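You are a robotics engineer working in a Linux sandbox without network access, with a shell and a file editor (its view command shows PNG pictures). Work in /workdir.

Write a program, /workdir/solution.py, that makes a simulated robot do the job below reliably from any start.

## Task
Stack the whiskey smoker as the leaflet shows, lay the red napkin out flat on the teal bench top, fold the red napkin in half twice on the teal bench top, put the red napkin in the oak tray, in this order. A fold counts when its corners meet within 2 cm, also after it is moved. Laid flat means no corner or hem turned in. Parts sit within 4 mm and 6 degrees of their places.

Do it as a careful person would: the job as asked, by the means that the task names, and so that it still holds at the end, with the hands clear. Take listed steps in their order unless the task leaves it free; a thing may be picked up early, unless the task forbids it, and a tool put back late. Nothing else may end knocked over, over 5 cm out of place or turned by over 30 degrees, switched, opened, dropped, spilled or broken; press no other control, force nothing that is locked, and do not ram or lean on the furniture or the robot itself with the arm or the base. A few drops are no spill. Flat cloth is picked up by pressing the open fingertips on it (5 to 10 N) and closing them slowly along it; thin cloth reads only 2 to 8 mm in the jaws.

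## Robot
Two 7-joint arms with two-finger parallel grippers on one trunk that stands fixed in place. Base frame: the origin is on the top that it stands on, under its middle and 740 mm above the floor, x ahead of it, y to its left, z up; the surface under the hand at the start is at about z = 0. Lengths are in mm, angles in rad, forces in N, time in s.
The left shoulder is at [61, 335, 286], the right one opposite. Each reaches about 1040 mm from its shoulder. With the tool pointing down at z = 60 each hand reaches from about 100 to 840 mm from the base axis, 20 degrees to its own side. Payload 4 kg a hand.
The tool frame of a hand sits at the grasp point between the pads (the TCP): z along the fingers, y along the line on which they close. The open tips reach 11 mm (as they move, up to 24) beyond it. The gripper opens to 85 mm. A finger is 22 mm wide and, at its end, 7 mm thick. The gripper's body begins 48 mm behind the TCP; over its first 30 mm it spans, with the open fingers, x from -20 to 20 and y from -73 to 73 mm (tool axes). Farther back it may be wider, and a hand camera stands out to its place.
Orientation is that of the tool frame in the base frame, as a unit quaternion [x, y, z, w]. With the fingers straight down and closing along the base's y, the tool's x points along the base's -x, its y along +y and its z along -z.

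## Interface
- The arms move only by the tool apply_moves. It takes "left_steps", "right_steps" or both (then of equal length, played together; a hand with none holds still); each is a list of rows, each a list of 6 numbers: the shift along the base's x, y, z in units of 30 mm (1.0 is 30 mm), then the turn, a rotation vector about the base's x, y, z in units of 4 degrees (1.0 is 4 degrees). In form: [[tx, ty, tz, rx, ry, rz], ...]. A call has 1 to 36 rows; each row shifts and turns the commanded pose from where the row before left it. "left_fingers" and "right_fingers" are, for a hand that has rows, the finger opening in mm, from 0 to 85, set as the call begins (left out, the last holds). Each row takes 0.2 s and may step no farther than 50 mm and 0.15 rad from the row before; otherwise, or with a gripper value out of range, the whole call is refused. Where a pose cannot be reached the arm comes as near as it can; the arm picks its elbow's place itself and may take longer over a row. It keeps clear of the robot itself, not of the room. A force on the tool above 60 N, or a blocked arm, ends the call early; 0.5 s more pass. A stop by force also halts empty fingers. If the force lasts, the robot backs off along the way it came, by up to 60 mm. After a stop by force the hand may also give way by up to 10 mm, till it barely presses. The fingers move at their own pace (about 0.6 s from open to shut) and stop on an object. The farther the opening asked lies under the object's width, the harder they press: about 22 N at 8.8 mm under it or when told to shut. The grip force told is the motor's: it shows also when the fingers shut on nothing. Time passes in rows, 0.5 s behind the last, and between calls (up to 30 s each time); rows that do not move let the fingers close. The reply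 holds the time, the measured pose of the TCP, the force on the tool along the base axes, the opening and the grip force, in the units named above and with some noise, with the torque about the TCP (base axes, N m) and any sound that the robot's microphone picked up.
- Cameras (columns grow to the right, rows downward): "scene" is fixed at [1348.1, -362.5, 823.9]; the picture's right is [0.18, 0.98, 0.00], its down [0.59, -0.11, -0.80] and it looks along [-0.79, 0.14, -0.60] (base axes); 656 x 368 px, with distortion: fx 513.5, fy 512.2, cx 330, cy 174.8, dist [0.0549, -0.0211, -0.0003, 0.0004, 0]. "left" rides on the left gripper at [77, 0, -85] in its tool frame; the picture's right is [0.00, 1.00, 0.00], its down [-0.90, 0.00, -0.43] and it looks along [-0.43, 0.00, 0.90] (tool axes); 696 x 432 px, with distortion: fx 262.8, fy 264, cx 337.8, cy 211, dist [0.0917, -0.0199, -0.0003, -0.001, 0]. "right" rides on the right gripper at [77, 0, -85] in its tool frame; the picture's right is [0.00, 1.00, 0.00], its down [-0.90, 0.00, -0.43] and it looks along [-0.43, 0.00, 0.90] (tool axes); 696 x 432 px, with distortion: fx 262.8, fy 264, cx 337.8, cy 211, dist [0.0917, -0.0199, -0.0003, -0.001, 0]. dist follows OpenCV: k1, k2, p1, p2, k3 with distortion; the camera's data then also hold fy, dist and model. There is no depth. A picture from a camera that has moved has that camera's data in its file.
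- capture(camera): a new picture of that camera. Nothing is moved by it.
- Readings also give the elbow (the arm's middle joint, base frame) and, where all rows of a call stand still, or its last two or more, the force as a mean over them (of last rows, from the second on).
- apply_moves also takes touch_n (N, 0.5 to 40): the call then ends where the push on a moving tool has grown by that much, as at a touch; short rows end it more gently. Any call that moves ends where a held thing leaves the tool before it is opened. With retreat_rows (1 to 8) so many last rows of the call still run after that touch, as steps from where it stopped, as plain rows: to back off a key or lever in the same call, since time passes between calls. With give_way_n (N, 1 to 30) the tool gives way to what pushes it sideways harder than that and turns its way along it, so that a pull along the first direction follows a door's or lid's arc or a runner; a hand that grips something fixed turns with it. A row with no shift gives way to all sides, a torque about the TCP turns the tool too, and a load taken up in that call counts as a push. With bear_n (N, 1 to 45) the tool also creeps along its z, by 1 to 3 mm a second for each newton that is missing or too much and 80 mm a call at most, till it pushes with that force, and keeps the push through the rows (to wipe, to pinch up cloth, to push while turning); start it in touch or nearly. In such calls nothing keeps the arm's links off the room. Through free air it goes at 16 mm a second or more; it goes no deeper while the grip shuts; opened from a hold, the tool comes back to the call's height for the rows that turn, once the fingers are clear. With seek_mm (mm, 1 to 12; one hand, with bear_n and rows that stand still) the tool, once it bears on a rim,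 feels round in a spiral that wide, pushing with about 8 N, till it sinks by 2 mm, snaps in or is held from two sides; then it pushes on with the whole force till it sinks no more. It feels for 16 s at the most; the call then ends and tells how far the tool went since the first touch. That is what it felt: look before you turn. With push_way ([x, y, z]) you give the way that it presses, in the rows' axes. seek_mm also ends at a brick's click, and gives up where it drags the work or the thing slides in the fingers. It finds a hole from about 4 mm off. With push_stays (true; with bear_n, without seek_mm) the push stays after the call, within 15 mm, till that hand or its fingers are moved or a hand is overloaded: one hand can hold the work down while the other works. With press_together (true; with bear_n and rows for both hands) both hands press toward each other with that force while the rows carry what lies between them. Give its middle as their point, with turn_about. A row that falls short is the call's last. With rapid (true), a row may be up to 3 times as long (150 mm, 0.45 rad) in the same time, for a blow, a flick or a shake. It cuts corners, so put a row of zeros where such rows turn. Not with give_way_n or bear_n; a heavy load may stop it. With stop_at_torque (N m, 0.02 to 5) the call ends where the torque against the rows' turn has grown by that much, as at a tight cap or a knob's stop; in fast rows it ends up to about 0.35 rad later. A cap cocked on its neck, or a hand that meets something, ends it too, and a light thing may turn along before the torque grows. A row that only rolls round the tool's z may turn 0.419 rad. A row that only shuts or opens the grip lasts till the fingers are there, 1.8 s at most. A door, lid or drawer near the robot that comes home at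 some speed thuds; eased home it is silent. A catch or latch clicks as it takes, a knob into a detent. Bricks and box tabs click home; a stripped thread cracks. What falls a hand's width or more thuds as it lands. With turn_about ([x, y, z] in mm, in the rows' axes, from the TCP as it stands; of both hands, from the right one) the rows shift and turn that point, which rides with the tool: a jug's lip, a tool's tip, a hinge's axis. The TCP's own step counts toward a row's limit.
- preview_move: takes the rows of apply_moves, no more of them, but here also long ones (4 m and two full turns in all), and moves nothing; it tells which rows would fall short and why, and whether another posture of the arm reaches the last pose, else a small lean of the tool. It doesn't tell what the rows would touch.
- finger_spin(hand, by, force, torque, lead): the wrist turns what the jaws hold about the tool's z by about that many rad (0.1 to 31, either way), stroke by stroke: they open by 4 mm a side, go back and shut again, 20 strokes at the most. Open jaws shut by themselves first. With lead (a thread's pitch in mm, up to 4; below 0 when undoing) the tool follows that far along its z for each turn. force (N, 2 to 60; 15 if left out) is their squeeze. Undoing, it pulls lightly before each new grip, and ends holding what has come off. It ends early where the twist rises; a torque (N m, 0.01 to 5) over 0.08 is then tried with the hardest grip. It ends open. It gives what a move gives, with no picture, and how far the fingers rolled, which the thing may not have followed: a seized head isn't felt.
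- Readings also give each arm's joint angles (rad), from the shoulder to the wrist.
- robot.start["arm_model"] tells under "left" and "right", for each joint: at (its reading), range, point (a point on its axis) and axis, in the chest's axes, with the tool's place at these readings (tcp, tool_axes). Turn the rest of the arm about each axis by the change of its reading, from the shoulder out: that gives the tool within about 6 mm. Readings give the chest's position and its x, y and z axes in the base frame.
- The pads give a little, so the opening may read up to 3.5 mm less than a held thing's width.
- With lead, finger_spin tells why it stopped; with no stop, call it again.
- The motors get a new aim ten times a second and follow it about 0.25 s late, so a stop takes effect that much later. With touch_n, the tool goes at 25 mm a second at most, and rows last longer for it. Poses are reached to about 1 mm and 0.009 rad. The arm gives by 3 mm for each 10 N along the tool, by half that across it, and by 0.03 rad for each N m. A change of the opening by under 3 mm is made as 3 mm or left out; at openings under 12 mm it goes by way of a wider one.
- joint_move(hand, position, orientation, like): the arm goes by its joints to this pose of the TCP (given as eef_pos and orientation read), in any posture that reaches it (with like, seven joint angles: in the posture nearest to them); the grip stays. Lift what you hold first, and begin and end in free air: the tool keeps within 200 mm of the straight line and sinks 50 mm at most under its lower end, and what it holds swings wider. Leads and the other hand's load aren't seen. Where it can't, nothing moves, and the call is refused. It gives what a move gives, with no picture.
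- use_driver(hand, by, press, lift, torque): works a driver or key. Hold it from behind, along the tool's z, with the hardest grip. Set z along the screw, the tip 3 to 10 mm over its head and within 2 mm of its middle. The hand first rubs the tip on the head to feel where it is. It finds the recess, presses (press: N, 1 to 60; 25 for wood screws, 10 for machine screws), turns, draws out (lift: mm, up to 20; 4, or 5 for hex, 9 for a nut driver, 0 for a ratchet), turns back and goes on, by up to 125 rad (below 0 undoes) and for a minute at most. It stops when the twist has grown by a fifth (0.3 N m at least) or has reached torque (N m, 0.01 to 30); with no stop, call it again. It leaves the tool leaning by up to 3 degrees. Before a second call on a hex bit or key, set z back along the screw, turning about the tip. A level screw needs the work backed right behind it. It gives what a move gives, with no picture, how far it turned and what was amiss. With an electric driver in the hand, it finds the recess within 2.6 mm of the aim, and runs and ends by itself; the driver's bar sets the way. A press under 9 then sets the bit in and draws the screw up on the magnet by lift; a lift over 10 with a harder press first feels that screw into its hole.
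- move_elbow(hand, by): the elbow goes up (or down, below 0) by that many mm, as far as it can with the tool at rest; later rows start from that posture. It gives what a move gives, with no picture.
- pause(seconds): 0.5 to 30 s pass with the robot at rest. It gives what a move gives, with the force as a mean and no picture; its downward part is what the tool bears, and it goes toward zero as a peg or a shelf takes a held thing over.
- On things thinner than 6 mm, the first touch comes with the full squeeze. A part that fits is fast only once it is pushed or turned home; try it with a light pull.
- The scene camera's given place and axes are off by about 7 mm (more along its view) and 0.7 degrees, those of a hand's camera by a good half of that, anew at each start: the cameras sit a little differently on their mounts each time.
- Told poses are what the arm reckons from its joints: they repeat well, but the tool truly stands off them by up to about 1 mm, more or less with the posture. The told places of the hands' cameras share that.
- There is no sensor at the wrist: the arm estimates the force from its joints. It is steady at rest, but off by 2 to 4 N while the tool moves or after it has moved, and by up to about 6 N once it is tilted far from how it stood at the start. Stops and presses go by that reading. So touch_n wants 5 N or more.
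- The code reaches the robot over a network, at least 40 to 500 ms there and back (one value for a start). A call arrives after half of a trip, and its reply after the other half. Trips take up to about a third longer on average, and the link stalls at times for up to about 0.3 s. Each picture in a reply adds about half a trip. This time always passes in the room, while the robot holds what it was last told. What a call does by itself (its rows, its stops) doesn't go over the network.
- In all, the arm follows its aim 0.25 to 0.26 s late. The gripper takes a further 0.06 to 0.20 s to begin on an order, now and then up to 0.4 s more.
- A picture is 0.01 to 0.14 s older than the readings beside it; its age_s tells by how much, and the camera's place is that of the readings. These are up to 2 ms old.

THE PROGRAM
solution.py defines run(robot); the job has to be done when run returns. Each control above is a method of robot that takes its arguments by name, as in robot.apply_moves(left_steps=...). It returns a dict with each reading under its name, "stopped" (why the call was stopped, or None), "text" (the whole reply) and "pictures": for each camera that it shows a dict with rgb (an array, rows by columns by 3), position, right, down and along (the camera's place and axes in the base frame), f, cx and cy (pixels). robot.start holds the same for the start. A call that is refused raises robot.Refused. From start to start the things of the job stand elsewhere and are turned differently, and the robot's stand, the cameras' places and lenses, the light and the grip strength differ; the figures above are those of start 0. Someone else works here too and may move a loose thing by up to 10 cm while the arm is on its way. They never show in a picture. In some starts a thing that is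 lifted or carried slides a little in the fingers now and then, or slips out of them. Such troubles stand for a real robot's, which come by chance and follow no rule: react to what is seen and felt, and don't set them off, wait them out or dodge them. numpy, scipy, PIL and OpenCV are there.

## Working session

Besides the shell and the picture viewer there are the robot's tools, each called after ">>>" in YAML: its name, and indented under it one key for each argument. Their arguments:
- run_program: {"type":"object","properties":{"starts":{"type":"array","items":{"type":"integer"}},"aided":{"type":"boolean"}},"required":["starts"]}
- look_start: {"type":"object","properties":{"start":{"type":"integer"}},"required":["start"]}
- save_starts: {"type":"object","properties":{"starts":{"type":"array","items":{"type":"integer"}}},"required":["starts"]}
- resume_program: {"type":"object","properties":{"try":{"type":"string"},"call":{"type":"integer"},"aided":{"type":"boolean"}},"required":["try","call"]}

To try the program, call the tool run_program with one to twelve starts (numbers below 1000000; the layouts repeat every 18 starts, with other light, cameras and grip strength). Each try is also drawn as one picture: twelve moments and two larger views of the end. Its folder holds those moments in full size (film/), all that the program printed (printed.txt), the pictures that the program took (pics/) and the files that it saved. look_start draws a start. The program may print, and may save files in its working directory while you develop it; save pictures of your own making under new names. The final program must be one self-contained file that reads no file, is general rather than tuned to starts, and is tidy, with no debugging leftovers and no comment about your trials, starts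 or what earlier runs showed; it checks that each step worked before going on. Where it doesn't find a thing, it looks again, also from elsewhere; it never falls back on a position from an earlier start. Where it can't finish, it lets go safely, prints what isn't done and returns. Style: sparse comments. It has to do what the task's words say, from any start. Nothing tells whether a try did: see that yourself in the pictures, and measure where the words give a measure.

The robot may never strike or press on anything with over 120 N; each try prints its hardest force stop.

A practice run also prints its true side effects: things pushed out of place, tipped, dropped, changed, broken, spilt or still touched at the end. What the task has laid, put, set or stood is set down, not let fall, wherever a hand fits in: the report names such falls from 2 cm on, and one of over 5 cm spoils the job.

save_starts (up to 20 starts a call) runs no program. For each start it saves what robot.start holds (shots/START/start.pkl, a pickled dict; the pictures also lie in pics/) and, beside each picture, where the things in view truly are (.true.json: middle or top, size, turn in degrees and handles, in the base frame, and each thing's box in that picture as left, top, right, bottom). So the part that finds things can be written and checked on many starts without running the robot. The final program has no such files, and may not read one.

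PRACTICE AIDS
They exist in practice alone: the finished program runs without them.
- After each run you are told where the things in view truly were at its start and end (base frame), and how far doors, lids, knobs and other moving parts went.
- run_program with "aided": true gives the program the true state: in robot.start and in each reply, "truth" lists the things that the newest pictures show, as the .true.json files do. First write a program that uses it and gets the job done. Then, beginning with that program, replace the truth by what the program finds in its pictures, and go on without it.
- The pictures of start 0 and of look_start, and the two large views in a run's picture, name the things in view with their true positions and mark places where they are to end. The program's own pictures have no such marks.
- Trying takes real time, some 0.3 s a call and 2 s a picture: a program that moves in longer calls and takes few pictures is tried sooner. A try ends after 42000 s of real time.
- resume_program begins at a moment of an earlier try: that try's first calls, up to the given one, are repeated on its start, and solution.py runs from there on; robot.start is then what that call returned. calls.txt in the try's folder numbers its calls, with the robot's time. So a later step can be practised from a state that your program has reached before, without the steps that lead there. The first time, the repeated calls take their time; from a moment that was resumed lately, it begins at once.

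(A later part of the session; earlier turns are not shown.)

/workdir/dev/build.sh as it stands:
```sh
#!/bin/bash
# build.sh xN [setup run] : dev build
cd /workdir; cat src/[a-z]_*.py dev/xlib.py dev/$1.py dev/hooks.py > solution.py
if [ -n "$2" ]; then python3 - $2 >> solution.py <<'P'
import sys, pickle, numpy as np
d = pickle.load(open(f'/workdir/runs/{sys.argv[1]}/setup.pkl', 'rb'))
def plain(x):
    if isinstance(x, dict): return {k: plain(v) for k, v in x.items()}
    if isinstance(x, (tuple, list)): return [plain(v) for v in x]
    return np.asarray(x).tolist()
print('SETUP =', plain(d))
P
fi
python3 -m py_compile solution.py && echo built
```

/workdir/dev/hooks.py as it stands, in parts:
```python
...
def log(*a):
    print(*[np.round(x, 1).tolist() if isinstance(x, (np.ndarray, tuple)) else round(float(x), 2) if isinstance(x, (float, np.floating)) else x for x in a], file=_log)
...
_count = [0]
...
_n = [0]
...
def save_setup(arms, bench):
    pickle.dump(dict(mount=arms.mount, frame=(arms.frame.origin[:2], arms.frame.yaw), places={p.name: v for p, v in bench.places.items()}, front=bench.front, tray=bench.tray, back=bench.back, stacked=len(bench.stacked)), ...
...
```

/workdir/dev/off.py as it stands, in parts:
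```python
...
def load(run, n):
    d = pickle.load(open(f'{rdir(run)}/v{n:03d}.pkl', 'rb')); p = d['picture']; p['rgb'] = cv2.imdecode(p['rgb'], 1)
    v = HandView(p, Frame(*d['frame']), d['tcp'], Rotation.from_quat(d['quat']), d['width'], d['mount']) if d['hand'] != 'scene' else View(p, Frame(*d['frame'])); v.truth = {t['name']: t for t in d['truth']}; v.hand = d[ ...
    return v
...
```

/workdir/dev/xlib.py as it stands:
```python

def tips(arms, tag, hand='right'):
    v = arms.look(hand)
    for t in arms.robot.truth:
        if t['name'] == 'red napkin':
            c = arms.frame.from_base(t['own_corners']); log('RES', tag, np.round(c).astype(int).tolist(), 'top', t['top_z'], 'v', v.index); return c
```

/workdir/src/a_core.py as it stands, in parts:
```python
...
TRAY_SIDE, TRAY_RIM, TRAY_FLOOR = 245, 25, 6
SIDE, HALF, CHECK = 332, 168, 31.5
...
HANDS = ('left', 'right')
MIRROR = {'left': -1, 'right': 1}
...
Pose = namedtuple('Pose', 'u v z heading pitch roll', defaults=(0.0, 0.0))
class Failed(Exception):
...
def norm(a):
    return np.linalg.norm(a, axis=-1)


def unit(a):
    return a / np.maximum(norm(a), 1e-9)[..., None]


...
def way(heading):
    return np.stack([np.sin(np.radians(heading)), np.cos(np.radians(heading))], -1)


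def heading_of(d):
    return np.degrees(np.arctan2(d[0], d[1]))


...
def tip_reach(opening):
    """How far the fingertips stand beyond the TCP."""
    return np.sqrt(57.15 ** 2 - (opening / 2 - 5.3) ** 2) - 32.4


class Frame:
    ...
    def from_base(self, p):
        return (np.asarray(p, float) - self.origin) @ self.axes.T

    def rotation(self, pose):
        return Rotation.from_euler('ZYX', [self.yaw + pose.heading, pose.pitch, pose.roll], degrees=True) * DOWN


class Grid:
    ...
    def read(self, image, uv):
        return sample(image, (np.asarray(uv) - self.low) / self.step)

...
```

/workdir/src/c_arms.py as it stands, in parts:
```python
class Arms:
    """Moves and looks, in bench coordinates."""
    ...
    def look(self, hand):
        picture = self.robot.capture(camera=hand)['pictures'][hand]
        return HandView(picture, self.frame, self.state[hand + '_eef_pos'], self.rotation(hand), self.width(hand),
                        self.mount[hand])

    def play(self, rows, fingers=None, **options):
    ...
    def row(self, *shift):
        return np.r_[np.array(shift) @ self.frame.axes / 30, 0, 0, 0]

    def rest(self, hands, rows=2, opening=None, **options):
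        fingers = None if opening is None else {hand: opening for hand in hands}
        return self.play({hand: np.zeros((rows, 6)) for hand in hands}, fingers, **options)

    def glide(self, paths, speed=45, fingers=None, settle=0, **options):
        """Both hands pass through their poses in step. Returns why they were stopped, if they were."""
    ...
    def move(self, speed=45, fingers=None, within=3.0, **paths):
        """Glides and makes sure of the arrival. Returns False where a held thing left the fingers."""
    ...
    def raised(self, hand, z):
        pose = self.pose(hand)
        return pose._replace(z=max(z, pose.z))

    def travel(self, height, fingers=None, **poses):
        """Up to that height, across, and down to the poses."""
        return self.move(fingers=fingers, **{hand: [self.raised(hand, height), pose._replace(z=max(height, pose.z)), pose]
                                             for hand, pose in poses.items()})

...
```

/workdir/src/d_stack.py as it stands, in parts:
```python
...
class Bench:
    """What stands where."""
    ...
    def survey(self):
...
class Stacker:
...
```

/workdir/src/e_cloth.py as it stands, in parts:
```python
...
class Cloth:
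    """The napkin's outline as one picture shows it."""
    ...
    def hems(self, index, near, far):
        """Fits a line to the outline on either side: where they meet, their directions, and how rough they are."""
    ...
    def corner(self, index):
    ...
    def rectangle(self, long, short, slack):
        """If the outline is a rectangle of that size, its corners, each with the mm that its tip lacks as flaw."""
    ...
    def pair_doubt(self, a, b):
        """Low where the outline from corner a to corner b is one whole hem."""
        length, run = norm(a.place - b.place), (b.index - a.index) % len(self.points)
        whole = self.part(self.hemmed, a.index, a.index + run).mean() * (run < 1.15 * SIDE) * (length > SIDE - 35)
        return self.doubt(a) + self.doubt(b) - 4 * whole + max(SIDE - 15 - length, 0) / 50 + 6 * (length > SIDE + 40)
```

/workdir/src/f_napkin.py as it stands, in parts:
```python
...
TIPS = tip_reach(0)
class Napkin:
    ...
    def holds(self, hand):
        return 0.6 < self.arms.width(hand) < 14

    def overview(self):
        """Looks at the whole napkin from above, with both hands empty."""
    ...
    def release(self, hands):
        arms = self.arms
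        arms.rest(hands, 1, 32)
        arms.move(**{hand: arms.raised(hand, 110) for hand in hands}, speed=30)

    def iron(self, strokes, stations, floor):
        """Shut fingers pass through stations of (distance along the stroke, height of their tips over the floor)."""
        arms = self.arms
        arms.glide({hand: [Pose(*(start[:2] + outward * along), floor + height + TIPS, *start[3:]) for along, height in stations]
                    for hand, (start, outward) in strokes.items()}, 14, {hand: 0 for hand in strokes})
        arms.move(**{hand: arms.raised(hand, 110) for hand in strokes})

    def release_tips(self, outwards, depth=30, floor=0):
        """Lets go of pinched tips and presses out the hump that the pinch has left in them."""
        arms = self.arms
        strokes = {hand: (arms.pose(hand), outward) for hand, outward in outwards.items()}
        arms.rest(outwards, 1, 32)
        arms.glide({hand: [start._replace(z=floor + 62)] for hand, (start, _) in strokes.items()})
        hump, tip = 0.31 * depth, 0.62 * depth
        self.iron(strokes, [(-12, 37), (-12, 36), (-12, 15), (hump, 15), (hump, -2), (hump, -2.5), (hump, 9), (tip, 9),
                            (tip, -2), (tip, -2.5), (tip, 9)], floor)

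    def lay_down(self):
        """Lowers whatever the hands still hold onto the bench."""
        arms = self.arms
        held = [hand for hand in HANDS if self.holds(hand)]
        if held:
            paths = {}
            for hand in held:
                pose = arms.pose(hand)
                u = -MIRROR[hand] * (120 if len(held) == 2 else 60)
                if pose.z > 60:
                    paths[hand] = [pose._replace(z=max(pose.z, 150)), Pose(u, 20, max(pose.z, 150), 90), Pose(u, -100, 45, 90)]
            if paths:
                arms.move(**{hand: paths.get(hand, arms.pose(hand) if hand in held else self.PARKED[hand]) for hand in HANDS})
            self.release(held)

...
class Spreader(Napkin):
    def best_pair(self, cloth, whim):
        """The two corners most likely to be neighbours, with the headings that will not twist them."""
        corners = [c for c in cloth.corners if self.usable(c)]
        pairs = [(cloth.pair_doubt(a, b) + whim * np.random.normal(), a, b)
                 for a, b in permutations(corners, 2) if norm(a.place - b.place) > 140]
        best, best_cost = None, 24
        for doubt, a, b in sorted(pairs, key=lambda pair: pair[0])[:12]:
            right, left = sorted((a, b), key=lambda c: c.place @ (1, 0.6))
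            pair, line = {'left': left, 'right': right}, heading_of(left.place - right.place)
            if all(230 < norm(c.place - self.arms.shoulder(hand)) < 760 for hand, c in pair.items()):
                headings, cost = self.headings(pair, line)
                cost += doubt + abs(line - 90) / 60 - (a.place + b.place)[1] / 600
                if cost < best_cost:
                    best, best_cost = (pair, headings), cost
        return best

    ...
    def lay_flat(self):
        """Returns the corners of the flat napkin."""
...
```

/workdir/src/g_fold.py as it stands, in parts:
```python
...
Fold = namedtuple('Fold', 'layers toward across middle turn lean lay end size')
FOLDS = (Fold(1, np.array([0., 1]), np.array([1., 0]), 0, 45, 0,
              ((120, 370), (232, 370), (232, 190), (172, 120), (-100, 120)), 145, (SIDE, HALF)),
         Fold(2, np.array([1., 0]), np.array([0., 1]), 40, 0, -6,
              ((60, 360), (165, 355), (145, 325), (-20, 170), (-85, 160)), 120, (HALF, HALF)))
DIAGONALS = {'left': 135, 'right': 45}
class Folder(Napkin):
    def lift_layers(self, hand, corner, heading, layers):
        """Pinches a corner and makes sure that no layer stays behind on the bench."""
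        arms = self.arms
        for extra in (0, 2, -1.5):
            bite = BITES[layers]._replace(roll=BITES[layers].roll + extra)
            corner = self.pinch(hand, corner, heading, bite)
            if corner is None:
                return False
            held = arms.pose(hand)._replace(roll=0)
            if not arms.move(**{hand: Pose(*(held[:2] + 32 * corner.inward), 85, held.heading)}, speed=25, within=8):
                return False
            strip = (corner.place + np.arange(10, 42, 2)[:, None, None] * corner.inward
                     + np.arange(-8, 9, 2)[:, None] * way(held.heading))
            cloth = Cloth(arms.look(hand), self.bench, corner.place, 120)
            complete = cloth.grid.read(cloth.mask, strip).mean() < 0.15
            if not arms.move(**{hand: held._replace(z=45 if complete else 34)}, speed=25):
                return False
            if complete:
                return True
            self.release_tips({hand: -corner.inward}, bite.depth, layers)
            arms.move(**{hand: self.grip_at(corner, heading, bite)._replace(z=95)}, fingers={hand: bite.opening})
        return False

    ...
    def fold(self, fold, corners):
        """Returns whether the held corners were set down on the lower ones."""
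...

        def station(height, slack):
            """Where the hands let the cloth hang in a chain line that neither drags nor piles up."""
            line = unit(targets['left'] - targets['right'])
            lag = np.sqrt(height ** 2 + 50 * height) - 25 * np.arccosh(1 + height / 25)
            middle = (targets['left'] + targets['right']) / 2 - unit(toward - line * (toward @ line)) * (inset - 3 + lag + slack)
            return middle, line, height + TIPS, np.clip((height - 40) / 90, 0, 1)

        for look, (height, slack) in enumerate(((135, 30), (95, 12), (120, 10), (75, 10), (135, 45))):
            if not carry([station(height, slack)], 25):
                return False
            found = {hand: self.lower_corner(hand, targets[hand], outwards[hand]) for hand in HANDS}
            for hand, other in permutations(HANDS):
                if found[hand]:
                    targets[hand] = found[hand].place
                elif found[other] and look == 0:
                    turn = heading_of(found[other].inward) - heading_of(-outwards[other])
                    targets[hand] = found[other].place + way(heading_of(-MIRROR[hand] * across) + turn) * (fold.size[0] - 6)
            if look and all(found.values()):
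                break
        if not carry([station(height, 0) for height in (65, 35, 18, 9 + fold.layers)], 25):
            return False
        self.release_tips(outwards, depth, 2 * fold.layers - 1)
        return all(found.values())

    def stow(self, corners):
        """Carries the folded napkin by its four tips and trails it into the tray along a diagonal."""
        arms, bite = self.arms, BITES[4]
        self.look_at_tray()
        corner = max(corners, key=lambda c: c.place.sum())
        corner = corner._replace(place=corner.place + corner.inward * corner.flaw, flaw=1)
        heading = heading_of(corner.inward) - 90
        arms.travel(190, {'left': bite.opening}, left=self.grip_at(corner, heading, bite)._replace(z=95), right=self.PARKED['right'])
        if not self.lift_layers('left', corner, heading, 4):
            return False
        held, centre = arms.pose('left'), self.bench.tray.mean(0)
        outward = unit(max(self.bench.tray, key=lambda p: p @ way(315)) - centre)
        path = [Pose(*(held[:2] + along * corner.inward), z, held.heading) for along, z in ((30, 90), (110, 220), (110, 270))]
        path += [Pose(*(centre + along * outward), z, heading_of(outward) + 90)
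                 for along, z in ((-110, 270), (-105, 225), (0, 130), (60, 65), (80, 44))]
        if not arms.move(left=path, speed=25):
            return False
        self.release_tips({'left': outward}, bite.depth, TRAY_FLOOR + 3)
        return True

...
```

View /workdir/view/a.png

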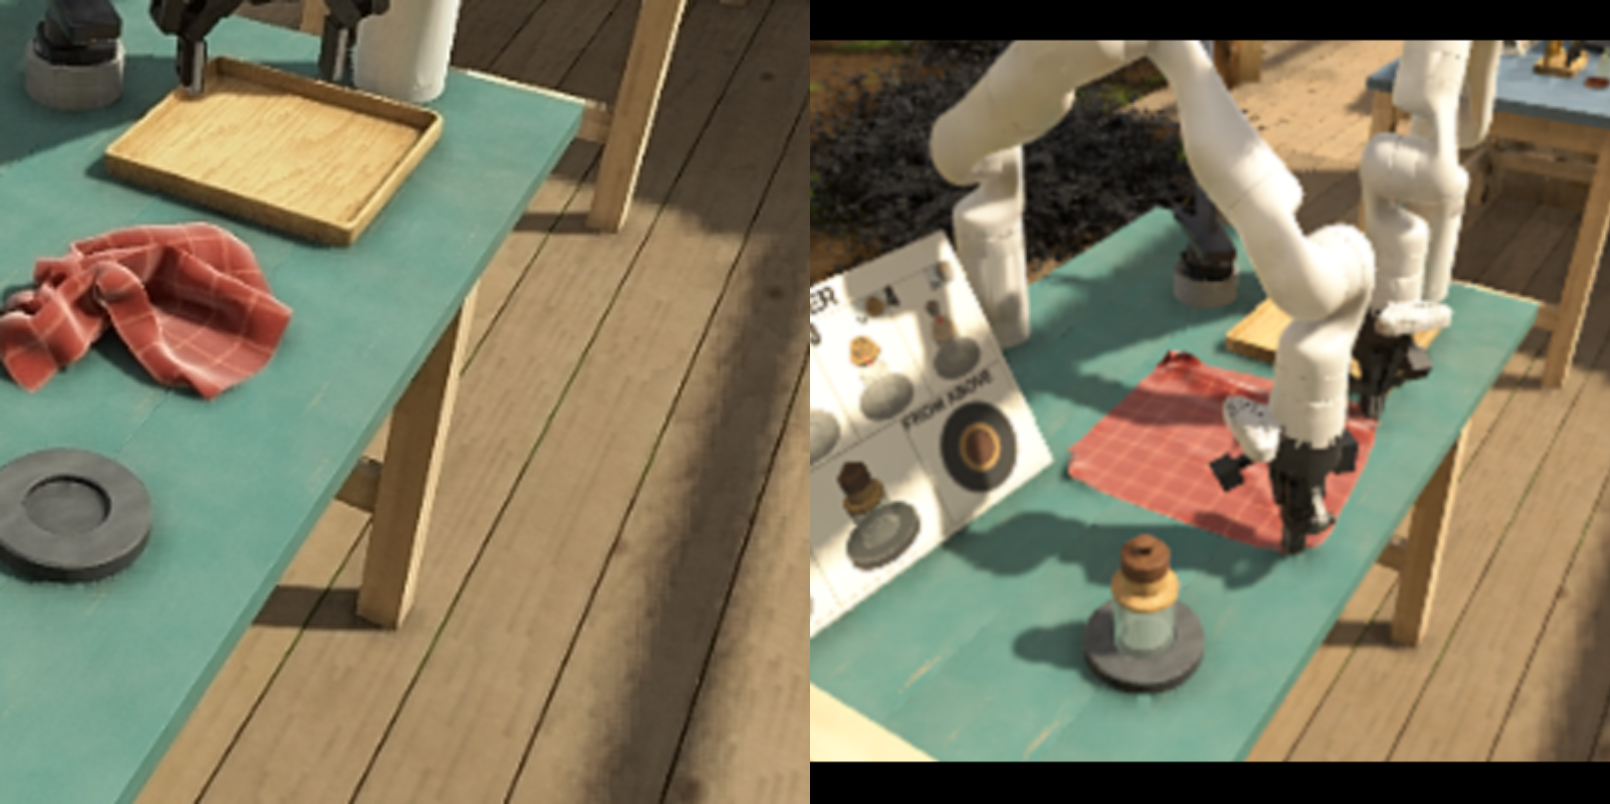

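```bash
cd /workdir; cp -r src dev/src_037; python3 - <<'P'
import re
p='src/f_napkin.py'; s=open(p).read()
old=s[s.index('    def release_tips('):s.index('    def lay_down(')]
new='''    def release_tips(self, outwards, floor=0):
        """Lets go of pinched tips with the inner finger pinning the cloth, and presses out their humps."""
        arms = self.arms
        starts = {hand: arms.pose(hand) for hand in outwards}
        arms.glide({hand: [start._replace(z=floor + TIPS + z) for z in (2, -1.5)] for hand, start in starts.items()}, 14)
        arms.play({hand: [arms.row(*outward * 8, -0.2)] * 2 for hand, outward in outwards.items()}, {hand: 32 for hand in outwards})
        arms.glide({hand: [arms.raised(hand, floor + 62)] for hand in outwards})
        self.iron({hand: (starts[hand], outwards[hand]) for hand in outwards},
                  [(-12, 37), (-12, 36), (-12, 15), (9, 15), (9, -2), (9, -2.5), (9, 9)], floor)

'''
s=s.replace(old,new)
s=s.replace("if norm(a.place - b.place) > 140]","if 190 < norm(a.place - b.place) < SIDE + 30]")
open(p,'w').write(s)
p='src/e_cloth.py'; s=open(p).read()
s=s.replace(" + 6 * (length > SIDE + 40)","")
open(p,'w').write(s)
p='src/g_fold.py'; s=open(p).read()
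s=s.replace("self.release_tips({hand: -corner.inward}, bite.depth, layers)","self.release_tips({hand: -corner.inward}, layers)")
s=s.replace("self.release_tips(outwards, depth, 2 * fold.layers - 1)","self.release_tips(outwards, 2 * fold.layers - 1)")
s=s.replace("self.release_tips({'left': outward}, bite.depth, TRAY_FLOOR + 3)","self.release_tips({'left': outward}, TRAY_FLOOR + 3)")
s=s.replace("Fold(2, np.array([1., 0]), np.array([0., 1]), 40, 0, -6,\n              ((60, 360), (165, 355), (145, 325), (-20, 170), (-85, 160)), 120, (HALF, HALF)))",
 "Fold(2, np.array([1., 0]), np.array([0., 1]), -15, 0, -6,\n              ((60, 375), (245, 375), (245, 346), (185, 338), (100, 290), (0, 175), (-100, 160)), 120, (HALF, HALF)))")
s=s.replace("enumerate(((135, 30), (95, 12), (120, 10), (75, 10), (135, 45)))","enumerate(((135, 45), (95, 12)))")
open(p,'w').write(s)
P
cat > dev/x14.py <<'P'
_rect = Cloth.rectangle
def _r(s, *a):
    k = _rect(s, *a); log('box', a, k and [(np.round(c.place).tolist(), round(c.flaw)) for c in k]); return k
Cloth.rectangle = _r

class W(Folder):
    def tipped(self, uv, z, heading, pitch=0, roll=0):
        pose, frame = Pose(*uv, z, heading, pitch, roll), self.arms.frame
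        return Pose(*(pose[:3] - frame.rotation(pose).apply([0, 0, TIPS]) @ frame.axes.T), heading, pitch, roll)

    def side(self, hand, a, b):
        cloth = Cloth(self.arms.look(hand), self.bench, (a + b) / 2, 230)
        out = []
        for p in (a, b):
            near = [c for c in cloth.corners if norm(c.place - p) < 30]
            q = cloth.hems(min(near, key=lambda c: norm(c.place - p)).index, 20, 70)[0] if near else p
            out.append(q if norm(q - p) < 15 else p)
        log('side', a, b, '->', *out)
        return out

    def press(self, hand, place, heading, opening):
        pose = Pose(*place, tip_reach(opening) + 4, heading)
        self.arms.move(**{hand: [pose._replace(z=pose.z + 25), pose]}, speed=30, within=1.5)
        self.arms.rest([hand], 2, bear_n=8)

    def gather(self, hands, opening):
        arms = self.arms; rise = TIPS - tip_reach(opening)
        arms.play({h: [arms.row(0, 0, rise / 2)] * 2 + [arms.row(0, 0, 1)] for h in hands}, {h: 4 for h in hands})
        arms.play({h: [arms.row(0, 0, 1), arms.row(0, 0, 0)] for h in hands}, {h: 0 for h in hands})

    def edge(self, hand, u):
        view = self.arms.look(hand)
        try:
            t = view.truth if hasattr(view, 'truth') else {x['name']: x for x in self.arms.robot.truth}
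            t = t['teal bench top']; y = np.radians(t['yaw']); f = self.arms.frame
            e = [f.from_base(np.array(t['top']) + 350 * np.array([np.sin(y), -np.cos(y), 0]) + s * np.array([np.cos(y), np.sin(y), 0])) for s in (-400, 400)]
            self.true_front = np.interp(u, [e[0][0], e[1][0]], [e[0][1], e[1][1]])
        except KeyError:
            self.true_front = getattr(self, 'true_front', self.bench.front + 1)
        log('edge', self.true_front)
        return self.true_front

    def faces(self, u, front, roll, opening=44):
        arms = self.arms; r = np.radians(roll)
        axis, shut = np.array([-np.sin(r), -np.cos(r)]), np.array([-np.cos(r), np.sin(r)])
        def at(v, z, w): return Pose(u, *(np.array([front + v, z]) - axis * tip_reach(w) + shut * w / 2), 90, 0, roll)
        low = 7 - opening * np.sin(r)
        arms.move(left=[at(45, 40, opening), at(45, low, opening)], fingers={'left': opening}, speed=30)
        tips(arms, 'low', 'left')
        arms.move(left=[at(4, low, opening), at(4, 2, opening)], speed=10)
        tips(arms, 'scooped', 'left')
        arms.glide({'left': [at(2, 3, 0)]}, opening / 4 + 1, {'left': 0})
        arms.rest(['left'], 2)
        tips(arms, 'faces', 'left')
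        return np.array([u, front + 2])

    def wipe(self, holds, flap, end, speed=30):
        """holds: hand -> (u, heading, pitch, roll)"""
        front = self.bench.front
        return self.arms.move(speed=speed, **{h: [self.tipped((u, v), z, *att) for v, z in (
            (front + 40, flap + 35), (front + 40, flap - 55), (front - 20, 45), (end + 25, 25), (end, 10))] for h, (u, *att) in holds.items()})

    def first(self, k, overhang, opening, style):
        arms, front = self.arms, self.bench.front
        heads = {'left': 90, 'right': 270}
        ends = {h: sorted(sorted((c.place for c in k), key=lambda p: MIRROR[h] * p[0])[:2], key=lambda p: p[1]) for h in HANDS}
        def grip(h):
            a, b = ends[h]; inward = way(heading_of(b - a) + 90 * MIRROR[h])
            return (a + b) / 2 + 12 * inward + unit(b - a) * 1.5, heading_of(b - a) + heads[h]
        arms.travel(190, {h: opening for h in HANDS}, **{h: Pose(*grip(h)[0], 140, grip(h)[1]) for h in HANDS})
        for h in HANDS: ends[h] = self.side(h, *ends[h])
        tips(arms, 'flat')
        for h in HANDS: self.press(h, *grip(h), opening)
        self.gather(HANDS, opening)
        at = {h: np.array(arms.pose(h)[:2]) for h in HANDS}
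        tips(arms, 'pinched %s' % np.round([at['left'], at['right']], 1).tolist(), 'left')
        if not all(map(self.holds, HANDS)): return False
        half = norm(at['left'] - at['right']) / 2 + 1; flap = 167 - opening / 2
        mid = (at['left'] + at['right']) / 2
        if not arms.move(speed=30, **{h: self.tipped((mid[0] - MIRROR[h] * half, mid[1]), flap + 35, heads[h]) for h in HANDS}): return False
        tips(arms, 'hung'); arms.look_scene()
        end = front + overhang - flap + 4
        if not self.wipe({h: (-15 - MIRROR[h] * half, heads[h], 0, 0) for h in HANDS}, flap, end): return False
        tips(arms, 'laid')
        if style == 0:
            self.release(HANDS)
        else:
            self.release_tips({h: np.array([0, -1.]) for h in HANDS}, 1)
        return True

    def second(self, k, shift, roll):
        arms, front = self.arms, self.bench.front
        k = sorted((c.place for c in k), key=lambda p: p[1]); crease, hem = sorted(k[:2], key=lambda p: p[0]), sorted(k[2:], key=lambda p: p[0])
        u = (hem[0][0] + hem[1][0]) / 2
        opening = 34
        def back():
            a, b = crease
            return (a + b) / 2 + way(heading_of(b - a) - 90) * 14 - unit(b - a) * 2, heading_of(b - a) + 90
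        arms.travel(190, {'left': 44, 'right': opening}, left=Pose(u + 150, front - 10, 200, 90), right=Pose(*back()[0], 140, back()[1]))
        crease = self.side('right', *crease)
        arms.move(right=Pose(*back()[0] - [0, 120], 200, 180), left=Pose(u, front - 10, 200, 90))
        edge = self.edge('left', u)
        C = tips(arms, 'strip', 'left'); u = C[:, 0].mean() - shift
        arms.move(left=self.tipped((u, front + 45), 120, 90, 0, roll))
        tip = self.faces(u, edge, roll)
        if not self.holds('left'): return False
        arms.move(right=Pose(*back()[0], 70, back()[1]))
        self.press('right', *back(), opening); self.gather(['right'], opening)
        at = np.array(arms.pose('right')[:2])
        tips(arms, 'pinched2 %s' % np.round([tip, at], 1).tolist())
        if not self.holds('right'): return False
        half, mid, line = norm(tip - at) / 2 + 1, (tip + at) / 2, heading_of(tip - at); flap = 152
        def both(middle, z, line): return {'left': self.tipped(middle + half * way(line), z, line + 90, 0, roll), 'right': self.tipped(middle - half * way(line), z, line + 180, 10)}
        path = [both(mid, 40, line), both(mid - [0, 20], flap + 50, line)]
        if not arms.move(speed=25, **{h: [p[h] for p in path] for h in HANDS}): return False
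        tips(arms, 'hung2'); arms.look_scene()
        path = [both(np.array([0, 110 + 100 * t]), flap + 50, line + (90 - line) * t) for t in np.linspace(0.2, 1, 5)]
        if not arms.move(speed=25, **{h: [p[h] for p in path] for h in HANDS}): return False
        end = front - 12 - flap + 4
        if not self.wipe({'left': (half, 180, 0, roll), 'right': (-half, 270, 10, 0)}, flap, end, 25): return False
        tips(arms, 'laid2'); arms.look('left'); arms.look_scene()
        arms.rest(HANDS, 2, 16)
        arms.move(speed=15, left=[self.tipped((half + 25, end), 14, 180, 0, roll), self.tipped((half + 40, end), 90, 180, 0, roll)], right=arms.raised('right', 110))
        return True

    def push(self, k, overhang):
        arms = self.arms
        k = sorted((c.place for c in k), key=lambda p: p[1]); back = (k[0] + k[1]) / 2; T = max(k[2:], key=lambda p: p[0])
        z = tip_reach(85) + 0.3
        arms.travel(190, {'left': 85}, left=Pose(back[0], back[1] - 28, 90, 180), right=self.PARKED['right'])
        go = self.bench.front + overhang - T[1]
        arms.move(left=Pose(back[0], back[1] - 28, z, 180), speed=15, within=1.5)
        arms.move(left=[Pose(back[0], back[1] - 11 + go, z, 180), Pose(back[0], back[1] - 18 + go, z, 180), Pose(back[0], back[1] - 20 + go, 150, 180)], speed=12)
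        tips(arms, 'pushed %.0f' % go, 'left')

    def carry_off(self, style, roll):
        arms, front = self.arms, self.bench.front
        C = tips(arms, 'before', 'left')
        arms.travel(150, {'left': 44}, left=Pose(C[:, 0].mean(), front - 10, 150, 90))
        edge = self.edge('left', C[:, 0].mean())
        u = np.median(C[:, 0]) - 12
        arms.move(left=self.tipped((u, front + 45), 100, 90, 0, roll))
        tip = self.faces(u, edge, roll)
        if not self.holds('left'): return False
        centre = self.bench.tray.mean(0)
        if style < 2:
            d = way(315)
            if not arms.move(left=[self.tipped(tip - [50, 50], 150, 90, 0, roll), self.tipped(tip - [60, 80], 270, 90, 0, roll)], speed=25): return False
            tips(arms, 'hung3', 'left'); arms.look_scene()
            st = ((-100, 270), (-100, 240), (-40, 215), (30, 140), (85, 60), (112, 18)) if style == 0 else ((-185, 270), (-185, 232), (-130, 222), (-40, 170), (40, 100), (90, 50), (112, 18))
            path = [self.tipped(centre + a * d, z, 0, 0, roll if z > 70 else 22) for a, z in st]
            if not arms.move(left=path[:2], speed=30): return False
            arms.look_scene()
            if not arms.move(left=path[2:], speed=22): return False
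            out, att = way(270), (0, 0, 22)
        else:
            d = way(135)
            path = [self.tipped(tip + [10, -15], 70, 100, 0, 30), self.tipped((140, 150), 100, 150, 0, 15), self.tipped(centre - 100 * d, 100, 180, 0, 0)]
            if not arms.move(left=path, speed=20): return False
            arms.look_scene()
            path = [self.tipped(centre + a * d, z, 180, 0, 0) for a, z in ((0, 90), (80, 45), (108, 18))]
            if not arms.move(left=path, speed=20, within=8): return False
            out, att = way(90), (180, 0, 0)
        tips(arms, 'laid3', 'left')
        p = arms.pose('left')
        arms.rest(['left'], 2, 16)
        arms.move(left=[p._replace(u=p.u + 10 * out[0], z=p.z + 8), p._replace(u=p.u + 12 * out[0], z=120)], speed=15, within=8)
        arms.move(left=Pose(centre[0] - 90, centre[1], 250, 90, -5), fingers={'left': 85})
        tips(arms, 'stowed', 'left'); arms.look_scene()
        return True

def _scene(s):
    p = s.robot.capture(camera='scene')['pictures']['scene']; _n[0] += 1
    cv2.imwrite('scene%03d.png' % _n[0], p['rgb'][..., ::-1])
Arms.look_scene = _scene

def loose(cloth):
    cloth.whole = True
    return _rect(cloth, 200, 200, 999)

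def run(robot):
    np.random.seed(0)
    arms = Arms(robot); bench = Bench(arms); bench.survey()
    i = VARIANT(robot)
    log('VARIANT', i); print('variant', i)
    Stacker(arms, bench).run(); save_setup(arms, bench); log('STACKED call', _count[0])
    s, w = Spreader(arms, bench), W(arms, bench)
    _ov = s.overview
    def ov():
        if arms.state['time'] > 400: raise Failed('dev time limit')
        return _ov()
    s.overview = ov
    hang = i % 4 == 3
    while True:
        k = s.lay_flat(); log('FLAT call', _count[0])
        if w.first(k, -45 if hang else 25, (36, 30, 44)[i % 3], i // 6): break
        log('first failed'); s.lay_down()
    c = w.overview(); log('FOLD1 call', _count[0]); c.rectangle(SIDE, HALF, 15); k = loose(c)
    ok = w.fold(FOLDS[1], k) if hang else w.second(k, (10, 14, 17)[i % 4], (40, 48)[i // 6])
    log('second', bool(ok))
    if not ok: w.lay_down()
    c = w.overview(); log('FOLD2 call', _count[0]); c.rectangle(HALF, HALF, 15); k = loose(c)
    if c.area > 0.36 * SIDE ** 2: return
    w.push(k, 22)
    log('carry', w.carry_off(i % 3, 40))
P
python3 - <<'P'
import pickle,glob
for d in sorted(glob.glob('/workdir/shots/*'))[:40]:
    s=pickle.load(open(d+'/start.pkl','rb')); print(d.split('/')[-1], s['left_eef_pos'], end='; ')
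P
```

```text
0 [540.6, 54.3, 281.9]; 1 [458.6, 35.5, 257.2]; 10 [536.9, 85.5, 297.4]; 11 [538.6, 73.5, 331.0]; 12 [540.3, 52.3, 312.1]; 13 [457.8, 39.8, 248.7]; 14 [542.2, -40.6, 293.7]; 15 [539.9, 62.4, 287.0]; 16 [375.6, -17.0, 341.4]; 17 [458.9, 31.0, 255.9]; 2 [543.3, 8.2, 316.5]; 3 [542.3, -33.0, 322.0]; 4 [543.3, -7.1, 283.6]; 5 [459.1, 22.6, 245.7]; 6 [375.1, -5.1, 343.2]; 7 [542.1, 33.5, 314.0]; 8 [543.6, -6.2, 318.6]; 9 [538.4, 72.8, 309.6]; 
```

```bash
cd /workdir; python3 - <<'P'
import pickle,glob
s=open('dev/x14.py').read()
s=s.replace("left=Pose(u + 150, front - 10, 200, 90)","left=Pose(u + 200, front - 10, 200, 90)")
s=s.replace("def wipe(self, holds, flap, end, speed=30):","def wipe(self, holds, flap, end, speed=30, last=10):").replace("(end + 25, 25), (end, 10))","(end + 25, 25), (end, last))").replace("flap, end, 25): return False","flap, end, 25, 13): return False")
s=s.replace("self.tipped((half + 25, end), 14, 180, 0, roll)","self.tipped((half + 25, end), 18, 180, 0, roll)")
open('dev/x14.py','w').write(s)
P=[pickle.load(open(f'/workdir/shots/{i}/start.pkl','rb'))['left_eef_pos'] for i in range(18)]
open('dev/xlib.py','a').write("def VARIANT(robot): return int(np.argmin(norm(np.array(%s) - robot.start['left_eef_pos'])))\n" % [list(map(float,p)) for p in P])
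P
dev/build.sh x14; python3 -m pyflakes solution.py 2>/dev/null | head
```

```text
built
```

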